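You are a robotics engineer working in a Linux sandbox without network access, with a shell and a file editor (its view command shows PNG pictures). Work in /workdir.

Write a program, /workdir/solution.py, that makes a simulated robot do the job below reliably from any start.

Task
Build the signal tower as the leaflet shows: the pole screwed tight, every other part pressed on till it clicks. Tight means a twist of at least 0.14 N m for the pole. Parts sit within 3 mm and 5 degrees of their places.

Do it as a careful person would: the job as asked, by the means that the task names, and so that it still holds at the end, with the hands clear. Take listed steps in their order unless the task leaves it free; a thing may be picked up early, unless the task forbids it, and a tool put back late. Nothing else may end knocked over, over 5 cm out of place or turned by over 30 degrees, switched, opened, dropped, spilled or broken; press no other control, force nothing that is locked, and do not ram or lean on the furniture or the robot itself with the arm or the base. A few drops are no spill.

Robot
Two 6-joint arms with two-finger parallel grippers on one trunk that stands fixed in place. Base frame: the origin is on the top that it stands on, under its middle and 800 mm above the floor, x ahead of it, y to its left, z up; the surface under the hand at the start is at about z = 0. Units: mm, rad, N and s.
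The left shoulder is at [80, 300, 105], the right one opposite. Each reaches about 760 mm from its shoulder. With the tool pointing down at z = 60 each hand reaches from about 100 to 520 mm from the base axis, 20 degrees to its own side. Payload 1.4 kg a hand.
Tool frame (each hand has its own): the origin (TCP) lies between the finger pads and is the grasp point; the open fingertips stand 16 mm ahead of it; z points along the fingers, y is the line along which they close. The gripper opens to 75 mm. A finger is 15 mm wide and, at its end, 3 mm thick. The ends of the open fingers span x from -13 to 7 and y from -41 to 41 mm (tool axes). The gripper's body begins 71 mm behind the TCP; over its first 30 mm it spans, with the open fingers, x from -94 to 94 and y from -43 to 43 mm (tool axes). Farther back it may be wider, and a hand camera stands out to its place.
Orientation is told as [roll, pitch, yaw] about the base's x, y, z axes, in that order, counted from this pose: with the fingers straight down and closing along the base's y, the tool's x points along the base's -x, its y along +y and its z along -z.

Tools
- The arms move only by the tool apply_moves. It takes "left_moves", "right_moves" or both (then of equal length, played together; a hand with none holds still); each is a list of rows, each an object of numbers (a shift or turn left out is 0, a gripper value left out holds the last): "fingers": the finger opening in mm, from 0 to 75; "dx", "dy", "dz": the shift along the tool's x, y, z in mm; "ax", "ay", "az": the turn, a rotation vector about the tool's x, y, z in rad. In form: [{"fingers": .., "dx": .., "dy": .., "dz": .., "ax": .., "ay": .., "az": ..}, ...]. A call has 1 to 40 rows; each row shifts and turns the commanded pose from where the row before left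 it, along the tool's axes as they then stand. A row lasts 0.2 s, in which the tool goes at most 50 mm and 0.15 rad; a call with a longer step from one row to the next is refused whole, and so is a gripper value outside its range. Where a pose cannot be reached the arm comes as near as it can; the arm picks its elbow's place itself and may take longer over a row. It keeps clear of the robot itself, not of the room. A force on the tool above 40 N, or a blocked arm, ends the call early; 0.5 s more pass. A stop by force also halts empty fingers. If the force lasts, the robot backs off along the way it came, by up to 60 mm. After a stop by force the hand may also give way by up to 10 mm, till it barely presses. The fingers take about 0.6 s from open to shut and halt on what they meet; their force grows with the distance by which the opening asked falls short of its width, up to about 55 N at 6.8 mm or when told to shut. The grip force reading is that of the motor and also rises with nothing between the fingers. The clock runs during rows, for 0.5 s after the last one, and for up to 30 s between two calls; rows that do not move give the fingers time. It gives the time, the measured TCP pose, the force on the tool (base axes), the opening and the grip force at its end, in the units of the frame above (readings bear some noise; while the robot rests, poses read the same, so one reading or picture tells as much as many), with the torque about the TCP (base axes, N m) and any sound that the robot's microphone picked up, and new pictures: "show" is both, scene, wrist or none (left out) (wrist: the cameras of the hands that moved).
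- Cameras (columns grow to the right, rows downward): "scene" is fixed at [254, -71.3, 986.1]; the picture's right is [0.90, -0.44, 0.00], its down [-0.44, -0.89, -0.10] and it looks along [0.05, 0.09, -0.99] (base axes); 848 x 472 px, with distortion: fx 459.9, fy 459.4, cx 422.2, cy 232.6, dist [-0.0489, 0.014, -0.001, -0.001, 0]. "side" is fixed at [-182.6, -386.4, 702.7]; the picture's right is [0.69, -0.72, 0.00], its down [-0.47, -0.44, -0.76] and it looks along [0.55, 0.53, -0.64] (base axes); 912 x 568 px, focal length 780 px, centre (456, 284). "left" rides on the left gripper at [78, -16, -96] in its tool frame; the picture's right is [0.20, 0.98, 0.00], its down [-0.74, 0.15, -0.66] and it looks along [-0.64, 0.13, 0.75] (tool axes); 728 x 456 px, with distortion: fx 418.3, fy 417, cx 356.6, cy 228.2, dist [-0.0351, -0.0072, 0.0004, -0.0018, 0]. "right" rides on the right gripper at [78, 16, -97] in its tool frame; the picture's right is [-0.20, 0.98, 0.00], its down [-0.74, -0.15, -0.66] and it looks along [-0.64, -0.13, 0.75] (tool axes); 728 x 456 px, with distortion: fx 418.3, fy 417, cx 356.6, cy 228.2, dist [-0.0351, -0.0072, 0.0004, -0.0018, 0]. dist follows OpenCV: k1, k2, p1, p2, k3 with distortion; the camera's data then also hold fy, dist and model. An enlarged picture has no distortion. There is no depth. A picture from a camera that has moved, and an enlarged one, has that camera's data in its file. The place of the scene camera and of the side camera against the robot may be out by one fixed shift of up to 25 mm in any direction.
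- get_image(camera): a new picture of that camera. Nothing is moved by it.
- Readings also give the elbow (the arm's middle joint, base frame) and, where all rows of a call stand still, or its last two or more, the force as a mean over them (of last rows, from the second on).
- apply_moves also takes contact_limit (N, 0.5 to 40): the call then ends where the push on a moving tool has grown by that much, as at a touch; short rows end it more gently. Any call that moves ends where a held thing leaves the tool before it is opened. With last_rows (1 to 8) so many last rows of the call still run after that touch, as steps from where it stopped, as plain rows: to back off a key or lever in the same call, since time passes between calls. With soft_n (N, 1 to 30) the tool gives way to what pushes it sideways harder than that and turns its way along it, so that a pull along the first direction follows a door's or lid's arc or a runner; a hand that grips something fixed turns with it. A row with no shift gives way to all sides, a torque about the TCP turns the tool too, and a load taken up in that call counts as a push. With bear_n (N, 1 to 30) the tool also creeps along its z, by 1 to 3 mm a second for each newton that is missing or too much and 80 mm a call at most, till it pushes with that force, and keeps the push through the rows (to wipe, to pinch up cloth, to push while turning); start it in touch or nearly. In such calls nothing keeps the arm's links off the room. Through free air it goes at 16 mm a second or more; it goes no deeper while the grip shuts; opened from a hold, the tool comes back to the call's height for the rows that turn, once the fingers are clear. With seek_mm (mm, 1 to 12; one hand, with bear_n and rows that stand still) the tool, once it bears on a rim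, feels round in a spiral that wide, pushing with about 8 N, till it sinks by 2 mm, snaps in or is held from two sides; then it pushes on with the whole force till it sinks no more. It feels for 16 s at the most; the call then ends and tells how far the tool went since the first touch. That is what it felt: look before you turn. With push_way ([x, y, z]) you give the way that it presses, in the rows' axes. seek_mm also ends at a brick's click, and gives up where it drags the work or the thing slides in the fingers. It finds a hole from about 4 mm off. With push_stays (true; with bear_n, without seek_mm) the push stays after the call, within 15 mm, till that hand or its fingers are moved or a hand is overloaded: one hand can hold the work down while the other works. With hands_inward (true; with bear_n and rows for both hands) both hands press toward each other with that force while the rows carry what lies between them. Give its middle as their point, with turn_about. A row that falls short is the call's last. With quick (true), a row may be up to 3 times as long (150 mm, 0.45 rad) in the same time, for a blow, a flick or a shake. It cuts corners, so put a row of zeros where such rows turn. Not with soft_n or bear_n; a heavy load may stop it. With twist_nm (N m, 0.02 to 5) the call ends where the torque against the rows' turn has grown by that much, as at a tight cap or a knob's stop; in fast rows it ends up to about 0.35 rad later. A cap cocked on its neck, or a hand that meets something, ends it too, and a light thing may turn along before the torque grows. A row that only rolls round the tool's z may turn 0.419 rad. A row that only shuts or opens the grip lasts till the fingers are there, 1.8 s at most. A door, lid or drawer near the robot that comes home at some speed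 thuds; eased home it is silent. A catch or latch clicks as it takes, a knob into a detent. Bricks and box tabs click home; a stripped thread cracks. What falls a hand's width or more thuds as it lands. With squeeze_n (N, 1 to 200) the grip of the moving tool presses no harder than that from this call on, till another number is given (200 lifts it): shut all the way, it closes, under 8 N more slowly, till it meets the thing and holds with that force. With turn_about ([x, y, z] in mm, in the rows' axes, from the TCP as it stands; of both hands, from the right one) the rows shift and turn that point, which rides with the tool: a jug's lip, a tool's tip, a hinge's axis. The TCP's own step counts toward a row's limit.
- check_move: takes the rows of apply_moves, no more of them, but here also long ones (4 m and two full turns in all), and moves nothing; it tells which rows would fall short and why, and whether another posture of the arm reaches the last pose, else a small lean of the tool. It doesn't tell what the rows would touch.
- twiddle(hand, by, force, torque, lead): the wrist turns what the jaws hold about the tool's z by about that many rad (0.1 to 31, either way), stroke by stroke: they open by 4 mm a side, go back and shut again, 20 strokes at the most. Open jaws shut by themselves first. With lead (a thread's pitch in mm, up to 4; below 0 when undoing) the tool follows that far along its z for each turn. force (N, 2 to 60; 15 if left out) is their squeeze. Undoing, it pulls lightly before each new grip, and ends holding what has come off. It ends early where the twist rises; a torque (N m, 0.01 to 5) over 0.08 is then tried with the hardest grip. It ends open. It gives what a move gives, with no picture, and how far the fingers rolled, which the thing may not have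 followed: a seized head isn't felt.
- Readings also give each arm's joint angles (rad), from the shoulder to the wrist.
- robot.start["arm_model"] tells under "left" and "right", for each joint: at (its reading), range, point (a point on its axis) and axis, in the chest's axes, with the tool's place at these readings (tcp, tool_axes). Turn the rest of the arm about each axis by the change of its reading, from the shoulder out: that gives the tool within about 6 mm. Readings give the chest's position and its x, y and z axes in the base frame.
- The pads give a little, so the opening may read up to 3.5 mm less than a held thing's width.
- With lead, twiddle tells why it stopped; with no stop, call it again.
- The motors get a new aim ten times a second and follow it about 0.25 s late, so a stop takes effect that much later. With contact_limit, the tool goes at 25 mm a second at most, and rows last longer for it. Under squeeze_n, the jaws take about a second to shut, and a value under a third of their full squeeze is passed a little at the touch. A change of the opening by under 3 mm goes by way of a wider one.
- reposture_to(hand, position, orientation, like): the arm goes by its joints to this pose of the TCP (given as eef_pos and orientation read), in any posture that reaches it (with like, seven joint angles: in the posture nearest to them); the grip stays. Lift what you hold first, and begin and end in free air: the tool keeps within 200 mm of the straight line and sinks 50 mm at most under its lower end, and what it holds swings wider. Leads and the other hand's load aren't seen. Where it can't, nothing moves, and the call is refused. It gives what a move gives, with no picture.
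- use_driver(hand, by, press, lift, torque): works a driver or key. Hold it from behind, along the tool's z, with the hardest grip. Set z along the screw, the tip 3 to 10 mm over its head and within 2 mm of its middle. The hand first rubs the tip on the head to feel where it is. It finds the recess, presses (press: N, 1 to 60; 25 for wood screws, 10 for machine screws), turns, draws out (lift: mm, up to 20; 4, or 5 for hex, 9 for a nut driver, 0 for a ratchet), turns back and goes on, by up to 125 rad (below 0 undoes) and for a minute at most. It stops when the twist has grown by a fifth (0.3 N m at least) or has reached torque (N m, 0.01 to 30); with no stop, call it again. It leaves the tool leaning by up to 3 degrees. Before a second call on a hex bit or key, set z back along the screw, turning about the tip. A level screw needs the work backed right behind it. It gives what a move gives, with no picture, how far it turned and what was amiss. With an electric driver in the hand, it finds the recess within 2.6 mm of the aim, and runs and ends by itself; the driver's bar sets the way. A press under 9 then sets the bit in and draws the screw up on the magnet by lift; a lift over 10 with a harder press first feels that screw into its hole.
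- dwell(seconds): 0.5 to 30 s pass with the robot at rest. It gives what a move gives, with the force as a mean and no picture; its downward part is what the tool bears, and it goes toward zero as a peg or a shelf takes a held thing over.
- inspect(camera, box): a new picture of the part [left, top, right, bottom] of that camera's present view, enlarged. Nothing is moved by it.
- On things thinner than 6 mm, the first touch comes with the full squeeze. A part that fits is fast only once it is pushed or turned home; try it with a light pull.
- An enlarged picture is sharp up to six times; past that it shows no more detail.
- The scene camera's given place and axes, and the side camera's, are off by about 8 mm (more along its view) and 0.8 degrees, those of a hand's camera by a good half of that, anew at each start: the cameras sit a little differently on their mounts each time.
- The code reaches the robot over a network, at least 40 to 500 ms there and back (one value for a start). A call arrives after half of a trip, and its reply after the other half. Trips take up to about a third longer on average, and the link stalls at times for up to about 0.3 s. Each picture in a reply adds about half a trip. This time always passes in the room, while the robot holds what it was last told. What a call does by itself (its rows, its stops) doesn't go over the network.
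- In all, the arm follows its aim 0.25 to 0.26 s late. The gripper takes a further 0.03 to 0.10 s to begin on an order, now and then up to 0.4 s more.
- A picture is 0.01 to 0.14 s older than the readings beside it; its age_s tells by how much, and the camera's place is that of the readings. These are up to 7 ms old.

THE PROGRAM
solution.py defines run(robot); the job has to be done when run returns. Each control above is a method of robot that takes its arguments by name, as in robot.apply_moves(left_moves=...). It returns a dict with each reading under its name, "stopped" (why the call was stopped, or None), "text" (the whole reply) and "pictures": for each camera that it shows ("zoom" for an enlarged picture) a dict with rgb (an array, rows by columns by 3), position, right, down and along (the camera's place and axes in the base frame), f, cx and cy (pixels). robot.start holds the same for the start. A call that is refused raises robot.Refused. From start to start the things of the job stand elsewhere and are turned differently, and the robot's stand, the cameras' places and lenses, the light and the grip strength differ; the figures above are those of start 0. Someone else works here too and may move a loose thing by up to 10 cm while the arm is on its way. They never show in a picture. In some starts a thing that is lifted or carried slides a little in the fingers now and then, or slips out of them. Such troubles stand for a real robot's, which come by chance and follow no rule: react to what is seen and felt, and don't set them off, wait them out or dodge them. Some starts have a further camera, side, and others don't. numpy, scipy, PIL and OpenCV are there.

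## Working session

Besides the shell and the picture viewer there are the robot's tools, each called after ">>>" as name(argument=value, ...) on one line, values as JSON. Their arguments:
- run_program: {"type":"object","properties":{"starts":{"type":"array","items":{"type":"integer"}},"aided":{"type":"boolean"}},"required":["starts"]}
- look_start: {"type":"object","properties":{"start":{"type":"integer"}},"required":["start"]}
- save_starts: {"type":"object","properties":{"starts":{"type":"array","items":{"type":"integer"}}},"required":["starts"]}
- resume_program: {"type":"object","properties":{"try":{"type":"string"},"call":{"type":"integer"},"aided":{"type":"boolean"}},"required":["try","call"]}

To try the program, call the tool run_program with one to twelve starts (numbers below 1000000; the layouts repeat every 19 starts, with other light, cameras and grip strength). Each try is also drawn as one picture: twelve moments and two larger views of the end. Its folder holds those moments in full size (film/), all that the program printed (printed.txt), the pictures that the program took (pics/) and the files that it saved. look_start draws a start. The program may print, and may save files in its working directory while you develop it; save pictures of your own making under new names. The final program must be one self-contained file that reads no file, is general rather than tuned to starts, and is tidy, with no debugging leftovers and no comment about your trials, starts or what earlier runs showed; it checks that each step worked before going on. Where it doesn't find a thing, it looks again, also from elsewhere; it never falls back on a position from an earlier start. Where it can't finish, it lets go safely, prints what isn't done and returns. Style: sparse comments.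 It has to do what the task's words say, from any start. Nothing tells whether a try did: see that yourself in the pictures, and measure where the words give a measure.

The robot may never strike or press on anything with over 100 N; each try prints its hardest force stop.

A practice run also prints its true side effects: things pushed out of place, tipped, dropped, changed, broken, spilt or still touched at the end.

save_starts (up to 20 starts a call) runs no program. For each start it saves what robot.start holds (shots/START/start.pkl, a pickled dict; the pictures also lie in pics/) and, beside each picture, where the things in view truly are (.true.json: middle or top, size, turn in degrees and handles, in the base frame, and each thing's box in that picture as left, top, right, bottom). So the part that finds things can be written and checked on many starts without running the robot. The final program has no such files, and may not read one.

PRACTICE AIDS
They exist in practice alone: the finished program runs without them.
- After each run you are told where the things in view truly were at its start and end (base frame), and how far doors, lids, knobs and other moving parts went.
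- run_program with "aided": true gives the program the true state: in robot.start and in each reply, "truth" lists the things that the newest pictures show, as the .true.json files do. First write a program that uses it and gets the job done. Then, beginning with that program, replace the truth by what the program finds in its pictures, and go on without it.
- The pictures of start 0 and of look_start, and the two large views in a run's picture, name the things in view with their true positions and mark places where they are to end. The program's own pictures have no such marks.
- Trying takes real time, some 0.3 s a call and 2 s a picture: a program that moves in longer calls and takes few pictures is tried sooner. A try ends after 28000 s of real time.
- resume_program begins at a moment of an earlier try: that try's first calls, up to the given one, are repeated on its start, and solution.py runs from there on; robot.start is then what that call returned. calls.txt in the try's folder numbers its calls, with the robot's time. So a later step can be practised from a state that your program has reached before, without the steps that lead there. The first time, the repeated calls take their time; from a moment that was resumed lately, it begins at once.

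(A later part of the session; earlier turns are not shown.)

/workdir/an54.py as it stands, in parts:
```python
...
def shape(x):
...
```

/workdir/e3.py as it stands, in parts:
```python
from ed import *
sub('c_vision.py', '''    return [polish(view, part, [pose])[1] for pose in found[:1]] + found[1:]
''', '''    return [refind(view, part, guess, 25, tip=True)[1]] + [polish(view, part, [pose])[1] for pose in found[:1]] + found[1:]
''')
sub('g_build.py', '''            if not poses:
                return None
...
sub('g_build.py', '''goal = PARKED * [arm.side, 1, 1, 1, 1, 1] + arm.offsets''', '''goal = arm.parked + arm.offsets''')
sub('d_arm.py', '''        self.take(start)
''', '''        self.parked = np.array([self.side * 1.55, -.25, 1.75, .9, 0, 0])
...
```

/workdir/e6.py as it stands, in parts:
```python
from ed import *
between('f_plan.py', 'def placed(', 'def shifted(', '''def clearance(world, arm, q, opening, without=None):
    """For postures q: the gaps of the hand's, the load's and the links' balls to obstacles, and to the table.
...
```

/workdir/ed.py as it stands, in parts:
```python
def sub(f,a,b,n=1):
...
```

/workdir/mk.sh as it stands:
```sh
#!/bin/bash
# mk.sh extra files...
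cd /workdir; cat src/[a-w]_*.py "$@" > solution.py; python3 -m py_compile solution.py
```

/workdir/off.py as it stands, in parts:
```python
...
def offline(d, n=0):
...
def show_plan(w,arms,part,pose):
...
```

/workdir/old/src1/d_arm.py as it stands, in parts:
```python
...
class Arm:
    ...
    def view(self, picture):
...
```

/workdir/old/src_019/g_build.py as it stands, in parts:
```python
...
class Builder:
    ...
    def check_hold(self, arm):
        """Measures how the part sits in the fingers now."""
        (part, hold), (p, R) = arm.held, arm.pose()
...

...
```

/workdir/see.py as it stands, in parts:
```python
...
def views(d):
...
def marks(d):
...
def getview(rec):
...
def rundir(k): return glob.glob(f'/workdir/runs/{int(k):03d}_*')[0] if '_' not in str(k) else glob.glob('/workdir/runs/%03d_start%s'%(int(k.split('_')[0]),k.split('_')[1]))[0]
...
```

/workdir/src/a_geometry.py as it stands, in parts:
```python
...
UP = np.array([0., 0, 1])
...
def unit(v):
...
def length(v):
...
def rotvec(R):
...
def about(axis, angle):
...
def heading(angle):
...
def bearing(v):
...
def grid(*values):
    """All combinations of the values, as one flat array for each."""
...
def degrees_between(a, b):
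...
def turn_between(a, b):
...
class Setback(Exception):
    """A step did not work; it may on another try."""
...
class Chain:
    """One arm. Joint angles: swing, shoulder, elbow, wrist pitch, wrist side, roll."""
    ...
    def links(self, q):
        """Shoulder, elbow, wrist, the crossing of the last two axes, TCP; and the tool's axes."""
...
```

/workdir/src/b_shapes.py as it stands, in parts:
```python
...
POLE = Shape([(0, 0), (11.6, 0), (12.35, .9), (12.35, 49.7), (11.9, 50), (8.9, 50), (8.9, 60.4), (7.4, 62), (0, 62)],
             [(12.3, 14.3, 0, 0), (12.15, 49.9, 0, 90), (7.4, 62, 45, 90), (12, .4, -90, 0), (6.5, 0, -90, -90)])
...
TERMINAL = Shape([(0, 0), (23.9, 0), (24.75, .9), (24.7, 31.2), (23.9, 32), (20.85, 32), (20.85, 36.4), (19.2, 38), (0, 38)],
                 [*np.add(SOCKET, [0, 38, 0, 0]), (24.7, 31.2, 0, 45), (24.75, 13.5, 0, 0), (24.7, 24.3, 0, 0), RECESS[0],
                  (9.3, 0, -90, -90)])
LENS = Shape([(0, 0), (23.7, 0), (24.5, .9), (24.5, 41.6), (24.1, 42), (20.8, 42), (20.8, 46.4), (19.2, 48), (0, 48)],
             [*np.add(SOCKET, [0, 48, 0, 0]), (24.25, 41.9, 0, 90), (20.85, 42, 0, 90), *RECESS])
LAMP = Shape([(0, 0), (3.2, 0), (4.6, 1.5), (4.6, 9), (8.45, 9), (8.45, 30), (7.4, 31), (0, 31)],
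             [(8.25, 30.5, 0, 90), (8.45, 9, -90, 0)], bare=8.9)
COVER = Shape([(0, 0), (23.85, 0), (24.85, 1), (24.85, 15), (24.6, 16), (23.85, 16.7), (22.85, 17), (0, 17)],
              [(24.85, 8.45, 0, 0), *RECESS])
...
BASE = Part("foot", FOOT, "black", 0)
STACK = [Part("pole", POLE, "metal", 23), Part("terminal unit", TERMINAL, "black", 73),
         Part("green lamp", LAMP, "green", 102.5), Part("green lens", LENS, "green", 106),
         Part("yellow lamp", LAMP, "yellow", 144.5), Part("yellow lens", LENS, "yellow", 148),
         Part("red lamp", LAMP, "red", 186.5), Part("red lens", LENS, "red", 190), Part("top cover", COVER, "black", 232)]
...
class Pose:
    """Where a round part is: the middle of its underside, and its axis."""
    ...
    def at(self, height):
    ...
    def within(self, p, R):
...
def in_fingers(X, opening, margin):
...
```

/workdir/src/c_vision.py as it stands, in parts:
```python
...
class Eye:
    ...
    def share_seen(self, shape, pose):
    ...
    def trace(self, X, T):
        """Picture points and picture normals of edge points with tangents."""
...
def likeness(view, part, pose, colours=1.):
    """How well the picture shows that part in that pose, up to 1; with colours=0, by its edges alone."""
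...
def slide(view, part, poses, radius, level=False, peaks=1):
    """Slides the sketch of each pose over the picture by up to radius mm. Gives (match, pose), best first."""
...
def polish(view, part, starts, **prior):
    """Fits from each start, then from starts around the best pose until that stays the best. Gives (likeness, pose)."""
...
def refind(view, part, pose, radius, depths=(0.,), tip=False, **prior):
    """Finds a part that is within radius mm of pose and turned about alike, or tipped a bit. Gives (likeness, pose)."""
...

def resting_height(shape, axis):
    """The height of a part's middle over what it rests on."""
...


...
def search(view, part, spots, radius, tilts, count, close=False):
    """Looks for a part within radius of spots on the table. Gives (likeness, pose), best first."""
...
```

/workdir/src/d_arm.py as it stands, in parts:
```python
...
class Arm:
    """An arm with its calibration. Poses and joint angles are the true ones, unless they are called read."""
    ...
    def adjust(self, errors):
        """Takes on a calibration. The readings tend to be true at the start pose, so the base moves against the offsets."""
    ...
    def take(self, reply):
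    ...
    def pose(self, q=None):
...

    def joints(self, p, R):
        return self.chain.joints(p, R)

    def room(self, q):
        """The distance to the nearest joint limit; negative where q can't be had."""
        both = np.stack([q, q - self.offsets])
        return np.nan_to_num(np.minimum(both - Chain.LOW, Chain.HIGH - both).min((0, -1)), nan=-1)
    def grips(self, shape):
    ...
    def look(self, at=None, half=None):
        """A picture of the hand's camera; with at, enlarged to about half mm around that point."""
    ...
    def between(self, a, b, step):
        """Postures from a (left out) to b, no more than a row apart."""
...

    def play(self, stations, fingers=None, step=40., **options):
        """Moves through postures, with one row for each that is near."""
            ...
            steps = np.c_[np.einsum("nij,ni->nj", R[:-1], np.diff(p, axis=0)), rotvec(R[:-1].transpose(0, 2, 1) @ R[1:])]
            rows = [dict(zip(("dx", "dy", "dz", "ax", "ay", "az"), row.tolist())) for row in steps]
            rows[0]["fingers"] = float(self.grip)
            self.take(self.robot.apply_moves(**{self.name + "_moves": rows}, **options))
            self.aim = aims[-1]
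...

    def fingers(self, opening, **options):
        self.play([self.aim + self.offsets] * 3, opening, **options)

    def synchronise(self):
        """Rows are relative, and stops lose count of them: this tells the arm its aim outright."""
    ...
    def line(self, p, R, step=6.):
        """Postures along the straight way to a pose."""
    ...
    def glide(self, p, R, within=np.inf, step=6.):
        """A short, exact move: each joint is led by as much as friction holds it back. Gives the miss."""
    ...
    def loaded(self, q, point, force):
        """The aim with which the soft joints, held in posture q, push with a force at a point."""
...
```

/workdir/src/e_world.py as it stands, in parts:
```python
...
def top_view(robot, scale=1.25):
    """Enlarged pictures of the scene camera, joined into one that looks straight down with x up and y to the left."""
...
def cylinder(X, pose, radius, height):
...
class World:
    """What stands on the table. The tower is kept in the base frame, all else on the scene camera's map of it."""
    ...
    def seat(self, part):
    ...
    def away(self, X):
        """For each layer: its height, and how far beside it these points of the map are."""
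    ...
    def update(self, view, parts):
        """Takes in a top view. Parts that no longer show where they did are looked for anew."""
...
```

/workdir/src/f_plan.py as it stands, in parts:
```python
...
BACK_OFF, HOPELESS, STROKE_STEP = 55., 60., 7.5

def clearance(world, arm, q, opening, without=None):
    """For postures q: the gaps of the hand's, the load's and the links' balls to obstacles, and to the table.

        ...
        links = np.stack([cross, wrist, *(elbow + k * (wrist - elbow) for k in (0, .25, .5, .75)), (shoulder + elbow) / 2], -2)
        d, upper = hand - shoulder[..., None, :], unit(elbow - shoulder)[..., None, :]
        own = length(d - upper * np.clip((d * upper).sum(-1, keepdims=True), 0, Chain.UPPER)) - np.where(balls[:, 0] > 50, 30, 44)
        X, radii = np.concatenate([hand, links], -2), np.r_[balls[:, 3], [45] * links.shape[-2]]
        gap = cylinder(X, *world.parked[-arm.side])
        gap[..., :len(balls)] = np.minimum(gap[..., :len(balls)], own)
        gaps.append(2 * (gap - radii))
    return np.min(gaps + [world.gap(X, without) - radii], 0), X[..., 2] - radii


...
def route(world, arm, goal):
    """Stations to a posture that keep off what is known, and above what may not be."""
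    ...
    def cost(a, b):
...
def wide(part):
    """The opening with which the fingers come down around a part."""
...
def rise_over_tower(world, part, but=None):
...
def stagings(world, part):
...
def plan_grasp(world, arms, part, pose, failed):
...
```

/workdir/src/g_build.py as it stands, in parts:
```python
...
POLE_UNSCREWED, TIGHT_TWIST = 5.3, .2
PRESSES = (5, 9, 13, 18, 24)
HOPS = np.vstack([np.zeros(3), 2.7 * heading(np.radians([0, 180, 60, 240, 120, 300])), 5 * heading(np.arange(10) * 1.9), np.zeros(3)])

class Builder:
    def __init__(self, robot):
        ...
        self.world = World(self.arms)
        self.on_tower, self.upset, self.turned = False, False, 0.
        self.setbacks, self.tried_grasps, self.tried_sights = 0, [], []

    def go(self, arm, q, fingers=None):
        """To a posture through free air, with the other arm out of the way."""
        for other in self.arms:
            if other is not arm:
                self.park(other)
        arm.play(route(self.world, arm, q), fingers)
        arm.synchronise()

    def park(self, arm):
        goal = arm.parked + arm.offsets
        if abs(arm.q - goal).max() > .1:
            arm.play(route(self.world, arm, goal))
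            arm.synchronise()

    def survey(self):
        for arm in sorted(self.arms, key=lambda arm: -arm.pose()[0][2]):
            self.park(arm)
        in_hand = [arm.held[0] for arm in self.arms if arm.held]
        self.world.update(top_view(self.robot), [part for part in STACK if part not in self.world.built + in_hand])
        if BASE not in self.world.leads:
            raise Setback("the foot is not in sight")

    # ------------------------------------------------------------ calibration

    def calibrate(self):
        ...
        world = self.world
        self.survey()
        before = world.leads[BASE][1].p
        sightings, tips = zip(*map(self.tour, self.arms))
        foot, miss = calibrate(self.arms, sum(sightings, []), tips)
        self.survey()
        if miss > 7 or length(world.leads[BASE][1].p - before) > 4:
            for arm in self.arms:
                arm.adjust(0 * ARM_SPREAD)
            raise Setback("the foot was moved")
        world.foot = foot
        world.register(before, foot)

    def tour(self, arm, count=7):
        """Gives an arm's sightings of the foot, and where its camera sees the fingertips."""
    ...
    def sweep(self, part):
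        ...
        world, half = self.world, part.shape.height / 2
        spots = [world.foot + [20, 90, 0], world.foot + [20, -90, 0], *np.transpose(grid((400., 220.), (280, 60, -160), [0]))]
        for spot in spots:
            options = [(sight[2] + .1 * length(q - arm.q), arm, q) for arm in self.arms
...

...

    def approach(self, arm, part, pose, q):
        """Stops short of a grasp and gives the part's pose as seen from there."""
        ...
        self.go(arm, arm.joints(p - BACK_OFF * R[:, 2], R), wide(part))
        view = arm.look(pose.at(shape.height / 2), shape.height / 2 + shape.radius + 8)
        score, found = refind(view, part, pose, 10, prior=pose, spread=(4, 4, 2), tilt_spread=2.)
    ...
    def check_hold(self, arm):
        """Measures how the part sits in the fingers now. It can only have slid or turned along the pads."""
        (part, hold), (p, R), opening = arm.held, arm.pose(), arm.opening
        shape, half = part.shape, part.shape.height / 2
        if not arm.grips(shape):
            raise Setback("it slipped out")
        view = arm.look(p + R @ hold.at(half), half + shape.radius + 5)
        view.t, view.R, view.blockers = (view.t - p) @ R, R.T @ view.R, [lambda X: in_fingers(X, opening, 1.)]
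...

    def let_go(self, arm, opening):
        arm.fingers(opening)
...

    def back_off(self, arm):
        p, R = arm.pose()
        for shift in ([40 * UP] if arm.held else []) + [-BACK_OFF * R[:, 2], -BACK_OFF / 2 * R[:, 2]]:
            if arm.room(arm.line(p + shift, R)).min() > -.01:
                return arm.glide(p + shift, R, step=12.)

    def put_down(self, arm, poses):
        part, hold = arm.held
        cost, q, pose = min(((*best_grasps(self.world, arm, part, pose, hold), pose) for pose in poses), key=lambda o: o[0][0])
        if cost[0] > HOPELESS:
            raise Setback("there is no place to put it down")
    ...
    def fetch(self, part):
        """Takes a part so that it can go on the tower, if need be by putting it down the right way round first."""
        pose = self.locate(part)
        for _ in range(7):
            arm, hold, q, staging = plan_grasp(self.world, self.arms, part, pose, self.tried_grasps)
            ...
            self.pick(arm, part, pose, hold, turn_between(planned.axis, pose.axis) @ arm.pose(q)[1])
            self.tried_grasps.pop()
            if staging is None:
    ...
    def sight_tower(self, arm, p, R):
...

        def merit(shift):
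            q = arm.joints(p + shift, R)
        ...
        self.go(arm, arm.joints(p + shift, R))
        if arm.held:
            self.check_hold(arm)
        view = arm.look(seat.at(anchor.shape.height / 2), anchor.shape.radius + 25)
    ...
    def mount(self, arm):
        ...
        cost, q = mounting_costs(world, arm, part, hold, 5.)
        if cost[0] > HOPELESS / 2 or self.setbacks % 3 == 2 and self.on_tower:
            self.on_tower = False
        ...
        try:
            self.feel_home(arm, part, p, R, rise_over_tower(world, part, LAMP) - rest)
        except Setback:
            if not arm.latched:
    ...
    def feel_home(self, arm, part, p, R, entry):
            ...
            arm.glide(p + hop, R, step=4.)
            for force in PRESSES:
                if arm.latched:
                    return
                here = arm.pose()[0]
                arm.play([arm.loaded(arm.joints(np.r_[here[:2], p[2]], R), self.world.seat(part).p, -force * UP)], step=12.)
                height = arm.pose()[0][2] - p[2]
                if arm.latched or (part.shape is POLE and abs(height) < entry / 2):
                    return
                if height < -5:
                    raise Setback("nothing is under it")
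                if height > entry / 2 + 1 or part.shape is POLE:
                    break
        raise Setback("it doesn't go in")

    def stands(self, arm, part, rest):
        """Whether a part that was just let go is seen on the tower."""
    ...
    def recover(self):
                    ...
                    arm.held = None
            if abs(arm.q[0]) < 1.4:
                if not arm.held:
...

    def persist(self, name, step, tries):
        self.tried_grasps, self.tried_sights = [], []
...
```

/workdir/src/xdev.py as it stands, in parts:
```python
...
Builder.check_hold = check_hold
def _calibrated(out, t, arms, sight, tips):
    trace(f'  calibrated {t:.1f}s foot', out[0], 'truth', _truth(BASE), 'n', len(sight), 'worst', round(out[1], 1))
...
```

View /workdir/v/see.png

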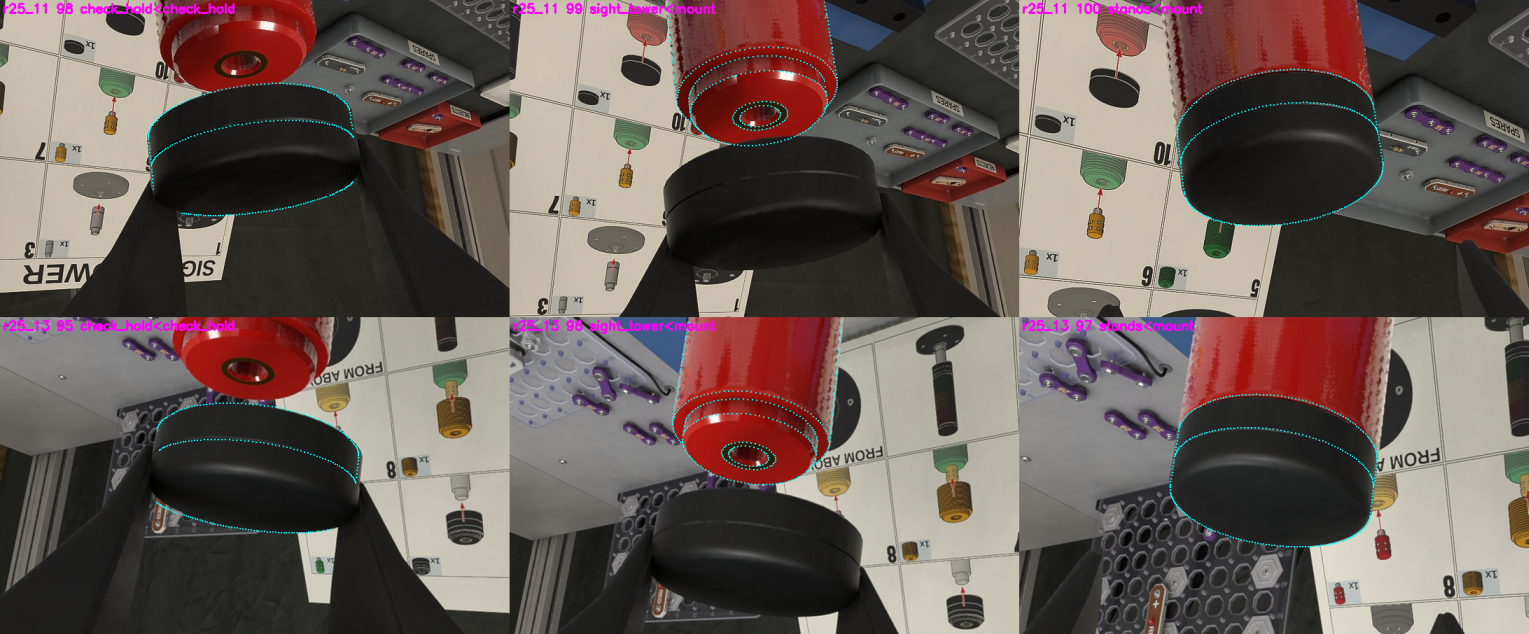

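```bash
cd /workdir && cat > an_home.py <<'E'
import glob,sys,re
pat=sys.argv[1]
out=[]
for d in sorted(sum((glob.glob(f'runs/{int(k):03d}_*') for k in sys.argv[2:]),[])):
    t=open(d+'/trace.txt').read().split('\n')
    for n in [k for k,l in enumerate(t) if 'HOME' in l and re.search(pat,l)]:
        k=max(j for j in range(n) if ' target ' in t[j]); z0=float(t[k].split('[')[1].split(']')[0].split()[2])
        h=re.sub(r' +',' ',t[n]); 
        out.append(d[5:]+' '+h[6:h.index(' q ')].replace('latched ','').replace('[ ','[')+' '+' '.join(f"{float(l.split('[')[1].split(']')[0].split()[2])-z0:.1f}/{l.split('F [')[1].split(']')[0].split()[-1]}" for l in t[k+1:n][:14] if 'F [' in l))
print('\n'.join(out))
E
python an_home.py 'lens|terminal' 25 21; python an_home.py 'lamp' 25 | head -12
```

```text
021_start7 terminal unit left calls 11 True off [-1.8 2. 1.6] slant -19.7 14.7/0.2 12.9/10.9 12.5/12.1 14.0/-1.4 12.9/10.1 12.7/11.8 14.6/-1.4 13.1/9.1 12.7/11.0 13.7/-1.4 1.6/6.3
021_start7 green lens left calls 3 True off [-2.2 -0.7 0.5] slant -20.3 6.8/0.6 2.1/1.9 0.5/3.5
021_start7 yellow lens left calls 3 True off [-1.7 -1.7 0.5] slant -29.7 7.9/0.5 2.1/1.8 0.5/4.1
021_start7 red lens right calls 3 True off [-0.9 1.9 -0.5] slant -41.6 6.1/0.2 1.7/2.2 -0.5/5.8
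025_start11 terminal unit left calls 4 True off [-0.8 1.1 1.2] slant -9.8 14.7/-0.3 3.3/3.5 2.2/4.2 1.2/9.0
025_start11 green lens left calls 3 True off [-0.9 0.1 -0.6] slant -19.6 5.5/0.5 1.5/2.3 -0.6/6.0
025_start11 yellow lens left calls 3 True off [-1.2 0.9 0.3] slant -30.5 7.8/0.7 1.9/3.5 0.2/4.1
025_start11 red lens left calls 3 True off [-1.2 -2.5 -0.6] slant -40.4 6.4/0.4 1.7/1.8 -0.6/5.9
025_start12 terminal unit left calls 3 True off [-0.5 0.8 1.3] slant -9.8 15.8/-0.6 2.7/4.0 1.3/6.7
025_start12 green lens left calls 4 True off [-1.3 -2.1 -1.1] slant -20.2 7.2/0.5 1.5/1.7 0.6/3.3 -1.2/9.1
025_start12 yellow lens left calls 2 True off [-0.7 0.4 0.7] slant -30.2 7.7/0.4 0.7/1.5
025_start12 red lens left calls 3 True off [-2.3 -0.3 -0.4] slant -40.7 7.0/0.4 1.6/2.7 -0.4/4.2
025_start13 terminal unit left calls 2 True off [-0.8 -0.6 2. ] slant -10.0 14.2/0.1 2.0/3.2
025_start13 green lens left calls 3 True off [-1.6 0.8 -0.1] slant -19.9 7.8/0.0 1.6/2.9 -0.1/6.7
025_start13 yellow lens left calls 3 True off [-2.2 0. 0.3] slant -29.8 7.3/1.1 1.8/2.7 0.3/5.3
025_start13 red lens left calls 3 True off [-0.8 -1.3 -0.4] slant -39.9 7.9/0.1 1.6/1.3 -0.4/3.6
025_start15 terminal unit left calls 2 True off [-3.2 0.3 2.7] slant -21.5 13.8/-0.5 2.7/2.7
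025_start15 green lens right calls 2 True off [-1.1 0.5 0.2] slant -29.9 5.6/0.2 0.2/1.7
025_start15 yellow lens right calls 2 True off [-1.7 -1.7 0.9] slant -30.2 6.3/1.6 0.9/1.5
025_start15 red lens right calls 3 True off [-0.8 0.6 -1.4] slant -42.2 5.8/1.0 1.4/2.2 -1.4/4.7
025_start16 terminal unit left calls 2 True off [-1.7 -0. 1.8] slant -10.0 14.6/0.0 1.8/5.3
025_start16 green lens right calls 3 True off [-1.4 2.1 2.7] slant -20.4 6.1/0.1 3.6/3.2 2.7/6.5
025_start16 yellow lens left calls 3 True off [-0.5 0.8 -1.1] slant -60.7 8.1/-0.1 1.3/0.9 -1.2/3.5
025_start17 terminal unit left calls 9 True off [-3. 0.8 1.3] slant -10.1 14.0/0.8 13.1/7.3 12.7/11.0 14.2/-0.9 12.7/10.9 12.6/13.3 14.2/-1.4 2.3/3.5 1.3/7.2
025_start17 green lens left calls 2 True off [-0.8 -0.3 0.2] slant -20.0 7.3/-0.2 0.1/1.2
025_start17 yellow lens left calls 3 True off [-1.4 -0.9 -0.6] slant -30.0 8.0/0.1 1.6/2.8 -0.6/4.3
025_start17 red lens right calls 3 True off [-0.7 -0.4 -0.8] slant -41.2 8.2/0.6 1.4/0.7 -0.9/4.7
025_start18 terminal unit left calls 8 True off [-3.4 -1.3 2.3] slant -10.0 14.5/-0.3 13.4/13.2 13.3/14.6 14.1/-1.3 13.6/11.6 12.9/13.9 14.8/-1.5 2.3/3.0
025_start18 green lens left calls 4 True off [-0.6 -2.5 -0.9] slant -19.6 7.9/0.4 0.7/3.1 0.4/3.8 -0.9/8.0
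025_start18 yellow lens left calls 3 True off [-0.8 -0.6 -0.1] slant -28.1 9.0/1.1 1.6/1.7 0.0/3.3
025_start18 red lens left calls 3 True off [-0.6 -0. -0.1] slant -40.3 8.7/0.4 1.7/1.7 -0.1/4.1
025_start11 green lamp left calls 3 True off [0.1 1. -0.5] slant -22.3 11.0/0.5 1.1/1.0 -0.4/6.1
025_start11 yellow lamp left calls 3 True off [0.4 0.1 -0.5] slant -70.9 11.3/-0.2 2.1/1.9 -0.6/7.0
025_start11 red lamp left calls 2 True off [0.1 0.6 1.1] slant -32.3 9.7/1.0 1.1/2.0
025_start12 green lamp left calls 3 True off [-0.9 0.7 -0.7] slant -42.3 9.8/0.6 1.1/3.3 -0.7/5.1
025_start12 yellow lamp left calls 3 True off [0.5 -0.5 -0.2] slant -50.6 11.4/0.1 1.6/2.4 -0.2/3.7
025_start12 red lamp left calls 2 True off [-0.5 -0.4 0.8] slant -31.5 11.4/0.5 0.7/1.1
025_start13 green lamp left calls 2 True off [0.4 0.1 0.2] slant -22.1 10.3/1.4 0.2/2.9
025_start13 yellow lamp left calls 2 True off [-0.5 1.3 0.8] slant -32.5 12.0/0.3 0.8/0.1
025_start13 red lamp left calls 3 True off [-0.4 -1.3 -0.9] slant -80.0 10.9/0.1 1.9/1.1 -0.9/5.7
025_start15 green lamp left calls 3 True off [-1.1 -0.1 -0.6] slant -31.6 12.4/-0.1 1.0/2.6 -0.6/6.5
025_start15 yellow lamp left calls 3 True off [0.2 0.3 1.1] slant -100.2 10.5/0.8 4.2/0.9 1.1/3.4
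025_start15 red lamp right calls 3 True off [0.1 0.2 -0.9] slant -50.1 11.3/0.4 2.1/1.0 -0.8/3.6
```

```bash
cd /workdir && cp -r src src_025 && cat ed.py && python - <<'E'
from ed import *
between('d_arm.py', '    def play(self', '    def fingers(self', '''    def rows(self, aims):
        p, R = self.nominal.pose(aims)
        steps = np.c_[np.einsum("nij,ni->nj", R[:-1], np.diff(p, axis=0)), rotvec(R[:-1].transpose(0, 2, 1) @ R[1:])]
        rows = [dict(zip(("dx", "dy", "dz", "ax", "ay", "az"), row.tolist()), fingers=float(self.grip)) for row in steps]
        return {self.name + "_moves": rows}

    def aims(self, stations, step):
        """What to tell the arm, row by row, for it to pass through these postures."""
        if np.isnan(stations).any():
            raise Setback("a pose is out of reach")
        path = [self.aim]
        for q in stations:
            path += self.between(path[-1], np.clip(q - self.offsets, Chain.LOW + .004, Chain.HIGH - .004), step)
        return np.array(path)

    def allows(self, stations):
        """Whether the robot, which keeps clear of itself, would go through these postures."""
        if np.isnan(stations).any():
            return False
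        path = self.aims(stations, 40.)
        path = path[np.linspace(0, len(path) - 1, min(len(path), 41)).round().astype(int)]
        return "fall short" not in self.robot.check_move(**self.rows(path))["text"]

    def play(self, stations, fingers=None, step=40., **options):
        """Moves through postures, with one row for each that is near."""
        self.grip = self.grip if fingers is None else fingers
        path = self.aims([*stations, stations[-1]], step)
        for first in range(1, len(path), 40):
            aims = path[first - 1:first + 40]
            self.take(self.robot.apply_moves(**self.rows(aims), **options))
            self.aim = aims[-1]
            if self.reply["stopped"] or "out of reach" in self.reply["text"]:
                self.aim = self.read.copy()
                raise Setback(self.reply["stopped"] or "a pose is out of reach")

''')
sub('d_arm.py', '''    def joints(self, p, R):
        return self.chain.joints(p, R)
''', '''    def joints(self, p, R):
        return self.chain.joints(p, R)

    def is_parked(self):
        return abs(self.read - self.parked).max() < .1
''')
between('f_plan.py', '        d, upper = hand', '    return np.min(gaps + [world.gap', '''        X, radii = np.concatenate([hand, links], -2), np.r_[balls[:, 3], [45] * links.shape[-2]]
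        gap, near, motor = cylinder(X, *world.parked[-arm.side]), X[..., :len(balls) + 1, :], 12 * heading(q[..., 0] + np.pi / 2)
        own = np.minimum(beside(near, shoulder, elbow) - 32, beside(near, shoulder - motor, shoulder + motor) - 41)
        gap[..., :len(balls) + 1] = np.minimum(gap[..., :len(balls) + 1], own)
        gaps.append(2 * (gap - radii))
''')
sub('f_plan.py', '''def clearance(world''', '''def beside(X, a, b):
    """Distance from points to the line between a and b."""
    d, along = X - a[..., None, :], (b - a)[..., None, :]
    return length(d - along * np.clip((d * along).sum(-1, keepdims=True) / (along * along).sum(-1, keepdims=True), 0, 1))


def clearance(world''')
E
grep -n "fingers" src/xdev.py | head -3
```

```text
def sub(f,a,b,n=1):
    f='/workdir/src/'+f if '/' not in f else f
    s=open(f).read(); assert s.count(a)>=1,(f,a); assert n!=1 or s.count(a)==1,('many',f,a); open(f,'w').write(s.replace(a,b))
def between(f,a,b,new):
    f='/workdir/src/'+f if '/' not in f else f
    s=open(f).read(); i=s.index(a); j=len(s) if b is None else s.index(b,i+1); open(f,'w').write(s[:i]+new+s[j:])
22:        if f.f_code.co_name not in ('glide', 'fingers', 'go', 'wrapped', '<genexpr>', '<lambda>', '<listcomp>'): out.append(f.f_code.co_name)
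```

```bash
cd /workdir && python - <<'E'
from ed import *
sub('d_arm.py', '''row.tolist()), fingers=float(self.grip)) for row in steps]
''', '''row.tolist())) for row in steps]
        rows[0]["fingers"] = float(self.grip)
''')
between('g_build.py', '    def go(self', '    # ------------------------------------------------------------ calibration', '''    def go(self, arm, q, fingers=None):
        """To a posture through free air, with the other arm out of the way."""
        self.make_way(arm)
        arm.play(route(self.world, arm, q), fingers)
        arm.synchronise()

    def make_way(self, for_arm=None):
        """Parks the other arm, or both; the higher one goes first."""
        for arm in sorted(self.arms, key=lambda arm: -arm.pose()[0][2]):
            if arm is not for_arm and not arm.is_parked():
                arm.play(route(self.world, arm, arm.parked + arm.offsets))
                arm.synchronise()

    def survey(self):
        self.make_way()
        self.world.update(top_view(self.robot), [part for part in STACK if part not in self.world.built])
        if BASE not in self.world.leads:
            raise Setback("the foot is not in sight")

''')
sub('g_build.py', '''        spots = [world.foot + [20, 90, 0], world.foot + [20, -90, 0], *np.transpose(grid((400., 220.), (280, 60, -160), [0]))]
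''', '''        spots = [world.foot + [20, 90, 0], world.foot + [20, -90, 0], *np.transpose(grid((400., 220.), (500, 280, 60, -160, -380), [0]))]
''')
between('g_build.py', '    def approach(self', '        view = arm.look(pose.at(shape.height / 2), shape.height / 2 + shape.radius + 8)', '''    def can_grasp(self, arm, part, q):
        """Asks the robot about a grasp, with some play toward the arm's base, and about the lift after it."""
        p, R = arm.pose(q)
        before, *others = arm.joints(p + np.array([-BACK_OFF * R[:, 2], 0 * p, 5 * unit(arm.chain.base - p), 30 * UP]), R)
        self.make_way(arm)
        arm.grip = wide(part)
        return arm.allows(route(self.world, arm, before) + [q for q in others if arm.room(q) > 0])

    def approach(self, arm, part, pose, q):
        """Stops short of a grasp and gives the part's pose as seen from there."""
        shape, (p, R) = part.shape, arm.pose(q)
        self.go(arm, arm.joints(p - BACK_OFF * R[:, 2], R), wide(part))
''')
between('g_build.py', '        view = arm.look(p + R @ hold.at(half), half', '    def let_go', '''        view = arm.look(p + R @ hold.at(half), half + shape.radius + 12)
        view.t, view.R, view.blockers = (view.t - p) @ R, R.T @ view.R, [lambda X: in_fingers(X, opening, 1.)]
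        arm.held = part, find_hold(view, part, hold)

''')
sub('g_build.py', '''        shape, half = part.shape, part.shape.height / 2
        if not arm.grips(shape):
            raise Setback("it slipped out")''', '''        shape, half = part.shape, part.shape.height / 2
        if not arm.grips(shape):
            raise Setback("it slipped out")''')
sub('g_build.py', '''        """Measures how the part sits in the fingers now. It can only have slid or turned along the pads."""''', '''        """Measures how the part sits in the fingers now."""''')
sub('c_vision.py', '''def resting_height(''', '''def find_hold(view, part, hold):
    """A held part's pose, from a view in the tool's frame. It can only have slid or turned along the pads."""
    half = part.shape.height / 2
    middle, axis = hold.at(half) * [1, 0, 1], unit(hold.axis * [1, 0, 1])
    hold = Pose(middle - half * axis, axis)
    score, found = refind(view, part, hold, 6, prior=hold, spread=(3, .7, 3), tilt_spread=(.5, 8.))
    sight = unit((middle - view.t) * [1, 0, 1])
    slid = [Pose(middle + depth * sight - half * turned, turned)
            for depth in range(-8, 25, 8) for turned in about(1, np.radians(np.arange(-40, 41, 10))) @ axis]
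    starts = [start for _, start in slide(view, part, slid, 24)[:3]]
    if length(starts[0].at(half) - found.at(half)) > 5 or degrees_between(starts[0].axis, found.axis) > 8:
        slid_score, slid = polish(view, part, starts, prior=hold, spread=(20, .7, 20), tilt_spread=(.5, 25.))
        score, found = max((score, found), (slid_score - .06, slid), key=lambda fitted: fitted[0])
    axis = unit(found.axis * [1, 0, 1])
    return Pose(found.at(half) - half * axis, axis) if score > .4 else hold


def resting_height(''')
between('g_build.py', '    def back_off(self', '    def put_down(', '''    def back_off(self, arm):
        """Up with a load, else back along the fingers; failing that, any other way between them."""
        p, R = arm.pose()
        ways = R @ np.array([[0, 0, -1], [0, 0, -.5], [-.5, 0, -.6], [.5, 0, -.6]]).T
        for shift in [40 * UP] * bool(arm.held) + [*BACK_OFF * ways.T, 40 * UP]:
            way = arm.line(p + shift, R, 12.)
            if arm.room(way).min() > -.01 and arm.allows(way):
                return arm.glide(p + shift, R, step=12.)

''')
between('g_build.py', '        pose = self.locate(part)\n', '            self.tried_grasps.pop()', '''        self.survey()
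        pose = self.locate(part)
        for _ in range(10):
            arm, hold, q, staging = plan_grasp(self.world, self.arms, part, pose, self.tried_grasps)
            self.tried_grasps.append(q)
            if not self.can_grasp(arm, part, q):
                continue
            planned, pose = pose, self.approach(arm, part, pose, q)
            if degrees_between(planned.axis, pose.axis) > 6:
                self.tried_grasps.pop()
                continue
            self.pick(arm, part, pose, hold, turn_between(planned.axis, pose.axis) @ arm.pose(q)[1])
''')
between('g_build.py', '        def merit(shift):', '        if arm.held:\n            self.check_hold', '''        def share_seen(q):
            eye = arm.eye(q)
            eye.blockers += blockers(q)
            return eye.share_seen(anchor.shape, seat)

        along, across, up, tip = grid((0, -30, 30, -60, 60, -90, 90), (0, -40, 40), (0, 20), (0, -.25, .25, -.5, .5))
        shifts = np.c_[along, across, up] @ [unit(np.cross(R[:, 1], UP)), R[:, 1], UP]
        postures, costs = arm.joints(p + shifts, R @ about(1, tip)), length(shifts) / 250 + abs(tip)
        fine = arm.room(postures) > .02
        fine[fine] = np.min(clearance(world, arm, postures[fine], arm.opening if arm.held else arm.grip), (0, 2)) > 3
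        best = -np.inf, postures[0]
        for n in np.flatnonzero(fine)[costs[fine].argsort()]:
            if .7 - costs[n] > best[0]:
                best = max(best, (min(share_seen(postures[n]), .7) - costs[n], postures[n]), key=lambda option: option[0])
        self.go(arm, best[1])
''')
between('g_build.py', '        if cost[0] > HOPELESS / 2 or', '        try:\n            self.feel_home', '''        self.on_tower, self.mountings = True, self.mountings + 1
        if cost[0] > HOPELESS / 2:
            raise Setback("it sits badly in the fingers")
        (p, R), rise = arm.pose(q[0]), rise_over_tower(world, part)
        off = self.sight_tower(arm, p + (rise + 20) * UP, R)
        hold, rest, (nearer, higher) = arm.held[1], POLE_UNSCREWED * (part.shape is POLE), SIGHT_BIAS[part.shape]
        R = turn_between(R @ hold.axis, UP) @ R
        p = world.seat(part).at(rest + off[2] / 2 + higher) - R @ hold.p + nearer * heading(bearing(R @ arm.mount[0]))
        arm.latched = False
        arm.glide(p + (rise - rest + 12) * UP, R, 3., step=12.)
''')
between('g_build.py', '            for force in PRESSES:', '        raise Setback("it doesn\'t go in")', '''            for force in PRESSES:
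                if arm.latched:
                    return
                here = arm.pose()[0]
                arm.play([arm.loaded(arm.joints(np.r_[here[:2], p[2]], R), self.world.seat(part).p, -force * UP)], step=12.)
                height = arm.pose()[0][2] - p[2]
                if arm.latched or (part.shape is POLE and abs(height) < entry / 2):
                    return
                if not -6 < height < entry + 7:
                    raise Setback("it stops at a wrong height")
                if force == PRESSES[0]:
                    hardest = np.interp(height - entry / 2, [0, 2], [PRESSES[-1], 0]) * (part.shape is not POLE)
                if force >= hardest:
                    break
''')
sub('g_build.py', '''PRESSES = (5, 9, 13, 18, 24)
''', '''PRESSES = (5, 9, 13, 18)
# By how much a held part's place on the tower lies nearer to the hand's camera, and higher, than it looks.
SIGHT_BIAS = {POLE: (1.4, 0), TERMINAL: (1.9, 1.3), LAMP: (.2, 0), LENS: (1.2, 0), COVER: (1.2, -1.5)}
''')
between('g_build.py', '            if abs(arm.q[0]) < 1.4:', '    def persist', '''            if not arm.is_parked():
                if not arm.held:
                    arm.fingers(min(75, max(arm.grip, arm.opening + 15)))
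                self.back_off(arm)

    def empty_hands(self):
        for arm in self.arms:
            if arm.held:
                self.put_down(arm, stagings(self.world, arm.held[0]))
                self.on_tower = False
        self.mountings = 0

    def add(self, part):
        """A part that is still in hand gets a second try; after that it is put down and taken anew."""
        if part not in self.world.built:
            if self.mountings != 1:
                self.empty_hands()
            self.mount(next((arm for arm in self.arms if arm.held), None) or self.fetch(part))

    def stand_clear(self):
        self.empty_hands()
        self.make_way()

''')
sub('g_build.py', "self.on_tower, self.upset, self.turned = False, False, 0.", "self.on_tower, self.upset, self.turned, self.mountings = False, False, 0., 0")
E
sed -n '/def mount/,/def stands/p' src/g_build.py
```

```text
    def mount(self, arm):
        """Sets the held part on the tower and presses until it clicks; the pole is only set on its stud."""
        world, (part, hold) = self.world, arm.held
        cost, q = mounting_costs(world, arm, part, hold, 5.)
        self.on_tower, self.mountings = True, self.mountings + 1
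        if cost[0] > HOPELESS / 2:
            raise Setback("it sits badly in the fingers")
        (p, R), rise = arm.pose(q[0]), rise_over_tower(world, part)
        off = self.sight_tower(arm, p + (rise + 20) * UP, R)
        hold, rest, (nearer, higher) = arm.held[1], POLE_UNSCREWED * (part.shape is POLE), SIGHT_BIAS[part.shape]
        R = turn_between(R @ hold.axis, UP) @ R
        p = world.seat(part).at(rest + off[2] / 2 + higher) - R @ hold.p + nearer * heading(bearing(R @ arm.mount[0]))
        arm.latched = False
        arm.glide(p + (rise - rest + 12) * UP, R, 3., step=12.)
        try:
            self.feel_home(arm, part, p, R, rise_over_tower(world, part, LAMP) - rest)
        except Setback:
            if not arm.latched:
                raise
        world.built.append(part)
        arm.play([arm.q])
        self.let_go(arm, wide(part))
        if not (self.stands(arm, part, rest) and (arm.latched or part.shape is POLE)):
            world.built.pop()
            raise Setback("it came off again")
        self.on_tower, self.turned = False, 0.

    def feel_home(self, arm, part, p, R, entry):
        """Lowers the part to the tool pose p, R. Where it lands on a rim, which is entry mm higher, it hops to a spot nearby."""
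        for hop in HOPS @ about(2, bearing(np.cross(R[:, 1], UP))).T:
            arm.glide(p + hop + (entry + 4) * UP, R)
            arm.glide(p + hop, R, step=4.)
            for force in PRESSES:
                if arm.latched:
                    return
                here = arm.pose()[0]
                arm.play([arm.loaded(arm.joints(np.r_[here[:2], p[2]], R), self.world.seat(part).p, -force * UP)], step=12.)
                height = arm.pose()[0][2] - p[2]
                if arm.latched or (part.shape is POLE and abs(height) < entry / 2):
                    return
                if not -6 < height < entry + 7:
                    raise Setback("it stops at a wrong height")
                if force == PRESSES[0]:
                    hardest = np.interp(height - entry / 2, [0, 2], [PRESSES[-1], 0]) * (part.shape is not POLE)
                if force >= hardest:
                    break
        raise Setback("it doesn't go in")

    def stands(self, arm, part, rest):
```

```bash
cd /workdir && export OMP_NUM_THREADS=1 OPENBLAS_NUM_THREADS=1 && python - <<'E'
from ed import *
sub('g_build.py', '''                self.on_tower = False
        self.mountings = 0
''', '''                self.on_tower = False
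''')
sub('g_build.py', '''        self.survey()
        pose = self.locate(part)
''', '''        self.survey()
        pose, self.mountings = self.locate(part), 0
''')
E
cat lib.py | head -30; cat > an_hold.py <<'E'
from see import *
import time
P={p.name:p for p in STACK}
for d in sys.argv[1:]:
    d=rundir(d); V=views(d); M=marks(d)
    for i,rec in enumerate(V):
        if not rec[0].startswith('check_hold'): continue
        v=getview(rec); e=v.extra; p,R=e['pose']; part=P[e['held'][0]]; hold=Pose(*e['held'][1:]); o=e['opening']
        v.t,v.R,v.blockers=(v.t-p)@R,R.T@v.R,[lambda X: in_fingers(X,o,1.)]
        t=time.time(); h=find_hold(v,part,hold); old=M[i][-1][1].within(p,R); half=part.shape.height/2
        diff=h.at(half)-old.at(half)
        if abs(diff).max()>.8 or degrees_between(h.axis,old.axis)>1.5: print(d[-8:],i,part.name,diff.round(1),round(degrees_between(h.axis,old.axis),1),'like %.2f old %.2f'%(likeness(v,part,h,0),likeness(v,part,old,0)),'%.1fs'%(time.time()-t),flush=True)
E
./mk.sh; (python an_hold.py 25_12 25_11 25_13 25_15 > /tmp/a.txt &  python an_hold.py 25_16 25_17 25_18 21_7 > /tmp/b.txt; wait); cat /tmp/a.txt /tmp/b.txt
```

```text
import glob
for f in sorted(glob.glob('/workdir/src/[a-w]_*.py')): exec(compile(open(f).read(),f,'exec'),globals())
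from tools import *
np.set_printoptions(precision=2,suppress=True,linewidth=170)
def draw(view,shape,pose,im=None,col=(0,255,255),z=1,step=None):
    im=cv2.resize(view.rgb,None,fx=z,fy=z,interpolation=cv2.INTER_CUBIC) if im is None else im
    X,T=view.outline(shape,pose,step or max(.5,5/view.scale(pose.p)/z)); X=X[view.sees(X)]
    for u in view.project(X):
        x,y=np.round((u+.5)*z-.5).astype(int); im[max(y,0):y+2,max(x,0):x+2]=col
    return im
_start12 33 pole [ 5.3 -0.4 15.5] 0.2 like 0.75 old 0.13 3.7s
_start12 34 pole [ 5.5 -0.4 15.2] 0.7 like 0.67 old 0.04 4.2s
_start12 37 pole [ 5.7 -0.4 14.3] 0.7 like 0.67 old 0.08 4.7s
```

```bash
cd /workdir && export OMP_NUM_THREADS=1 OPENBLAS_NUM_THREADS=1 && cat > an_plan2.py <<'E'
from off import *
for k,names in [a.split(':') for a in sys.argv[1:]]:
    d=rundir(k); w,arms,V=offline(d); w.pairs=[]
    T=truth(int(k.split('_')[1])%19) if False else None
    print(k,'foot',w.foot.round())
    for n in names.split(','):
        part=STACK[int(n)]; w.built=[BASE]+STACK[:int(n)]
        if part in w.leads:
            pose=w.leads[part][1]; half=part.shape.height/2
            if pose.tilt>70:
                ax=unit(pose.axis*[1,1,0]); m=pose.at(half); on=w.away(m[None])[0][1][0]<0; m[2]=part.shape.radius+12*on; pose=Pose(m-half*ax,ax)
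            show_plan(w,arms,part,pose)
E
(python an_plan2.py 25_9:0,5 25_10:0 25_12:4,6 > /tmp/a.txt &  python an_plan2.py 25_16:0,5,7 25_18:2 > /tmp/b.txt; wait); cat /tmp/a.txt /tmp/b.txt
```

```text
25_9 foot [281.   2.   0.]
pole [180. 156.  12.] 90 left slant -60.0 [24.25  0.   24.  ] q [-91. -23. 158.  43.  30. -94.] pick [0.47] mount [1.36] None
yellow lens [ 198. -136.   24.] 90 left slant -90.0 [23.  0.  5.] q [-80.  41.  73.  56.  11. -44.] pick [5.27] mount [2.99] None
25_10 foot [377.  40.   0.]
pole [164. 216.  12.] 90 left slant -60.0 [22.25  0.   25.5 ] q [-95. -13. 154.  61.  26. -76.] pick [2.06] mount [1.5] None
25_12 foot [371. 126.   0.]
yellow lamp [280. 335.  22.] 0 left slant -30.0 [10.5   0.   28.19] q [  5. -27. 148.  31.   8.  15.] pick [0.02] mount [0.11] None
red lamp [195. 272.  22.] 1 left slant -30.0 [10.5   0.   28.19] q [  9. -36. 150.  61. -29. -81.] pick [0.6] mount [0.11] None
25_16 foot [214.  44.   0.]
pole [121. 286.  12.] 90 left slant 100.0 [-29.57  -0.     6.64] q [-23. -17. 147.  65.  10.  25.] pick [47.1] mount [inf] ('staging', array([395.5 , 146.85,  12.35]), array([-0.5 , -0.87,  0.  ]))
yellow lens [ 136. -217.   24.] 90 left slant -120.0 [19.92  0.   -6.5 ] q [-77.  53.  49.  64. -27. -63.] pick [0.51] mount [inf] ('staging', array([392.  , 140.78,  24.5 ]), array([-0.5 , -0.87,  0.  ]))
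red lens [439. -16.  24.] 90 right slant -80.0 [22.65  0.    8.99] q [ 47.  51.  56.  68. -17.  48.] pick [0.97] mount [1.79] None
25_18 foot [247. 125.   0.]
green lamp [138. 234.   8.] 90 left slant -60.0 [16.19  0.   22.  ] q [ 19.  -9. 151.  61. -20.  39.] pick [3.44] mount [1.18] None
```

```bash
cd /workdir && export OMP_NUM_THREADS=1 OPENBLAS_NUM_THREADS=1 && grep -A2 'calibrated' runs/025_start{9,10,18}/trace.txt | grep left | cut -c1-120; cat > an_self4.py <<'E'
from an_self import *
import re
for s,q,stop,op in ((9,[-87,-14,152,53,31,-98],[148.3,163.7,77.7],40),(10,[-91,-12,153,60,27,-79],[156.6,189.2,57.2],40),(10,[-69,-40,156,54,38,74],[138.2,180.5,100.7],40),(18,[17,-13,151,63,-20,42],[173.4,264.9,74.3],32)):
    t=open(f'runs/025_start{s}/trace.txt').read(); off=np.radians(np.array(re.search(r'left \[([^\]]*)\]',t[t.index('calibrated'):]).group(1).split(),float))
    class Rb: start=load(s)
    arm=Arm(Rb,'left'); arm.adjust(np.r_[off,np.zeros(10)]); arm.held=None; w=World([arm,Arm(Rb,'right')])
    q=np.radians(q); p,R=arm.pose(q); qs=arm.joints(np.array(stop),R)
    for name,qq in (('stop',qs),('pre',arm.joints(p-55*R[:,2],R)),('grasp',q)):
        g,_=clearance(w,arm,qq,op); sh,el,wr,cr,pn,Rn=arm.nominal.links(qq-arm.offsets)
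        print(s,name,np.degrees(qq-arm.offsets).round(),'gap',g.min().round(1),g.argmin(),'nominal tcp',pn.round(),'cross',cr.round(),'shoulder in tool',((sh-pn)@Rn).round())
E
python an_self4.py
```

```text
runs/025_start9/trace.txt-     left [ 0.2 -0.5 -0.2 -4.2  1.9 -1.8] [ 1.3 -2.4 -5.9] [0.2 0.3 0.4] 1.0
runs/025_start10/trace.txt-     left [ 0.1 -0.2  0.2  1.1  2.6 -1.6] [0.7 0.1 9.7] [ 0.4 -0.2  0. ] 1.001
runs/025_start18/trace.txt-     left [ 1.1 -0.3  0.   2.1  1.1 -1.1] [-4.1  0.7 -9.7] [ 0.2 -0.1  0.1] 1.0
9 stop [-97. -17. 142.  77.  27. -85.] gap 9.7 41 nominal tcp [160. 188.  78.] cross [ 41. 152. 197.] shoulder in tool [-96. -92. -47.]
9 pre [-97. -15. 142.  75.  27. -85.] gap 4.2 51 nominal tcp [159. 180.  74.] cross [ 40. 144. 193.] shoulder in tool [ -95. -100.  -48.]
9 grasp [-87. -14. 152.  57.  29. -96.] gap 30.1 51 nominal tcp [185. 190.  25.] cross [ 67. 155. 146.] shoulder in tool [ -91. -104. -102.]
10 stop [-98. -12. 144.  71.  22. -70.] gap 3.6 51 nominal tcp [145. 196.  52.] cross [ 37. 143. 175.] shoulder in tool [ -51. -109.  -56.]
10 pre [-100.  -12.  142.   75.   21.  -68.] gap -0.3 51 nominal tcp [140. 195.  65.] cross [ 32. 141. 187.] shoulder in tool [ -52. -107.  -43.]
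10 grasp [-91. -12. 153.  59.  24. -77.] gap 16.7 41 nominal tcp [166. 211.  19.] cross [ 57. 158. 141.] shoulder in tool [ -52. -106.  -98.]
10 stop [-88. -33. 135.  82.  36. 100.] gap 20.5 56 nominal tcp [127. 181.  99.] cross [ 64. 175. 259.] shoulder in tool [ 33. 108. -36.]
10 pre [-87. -37. 145.  75.  36.  99.] gap 3.3 18 nominal tcp [128. 196.  64.] cross [ 65. 190. 224.] shoulder in tool [ 16.  93. -66.]
10 grasp [-69. -40. 156.  53.  35.  76.] gap 14.0 56 nominal tcp [164. 199.  22.] cross [100. 196. 182.] shoulder in tool [  14.   93. -119.]
18 stop [ 25.  -9. 136.  76. -18.  34.] gap 26.6 15 nominal tcp [175. 271.  73.] cross [225. 377. 200.] shoulder in tool [ 25. 102. -25.]
18 pre [ 23. -13. 139.  75. -19.  37.] gap 0.8 15 nominal tcp [162. 258.  71.] cross [213. 363. 198.] shoulder in tool [ 11.  96. -34.]
18 grasp [ 16. -13. 151.  61. -21.  43.] gap 7.2 18 nominal tcp [149. 234.  24.] cross [200. 340. 150.] shoulder in tool [ 11.  93. -88.]
```

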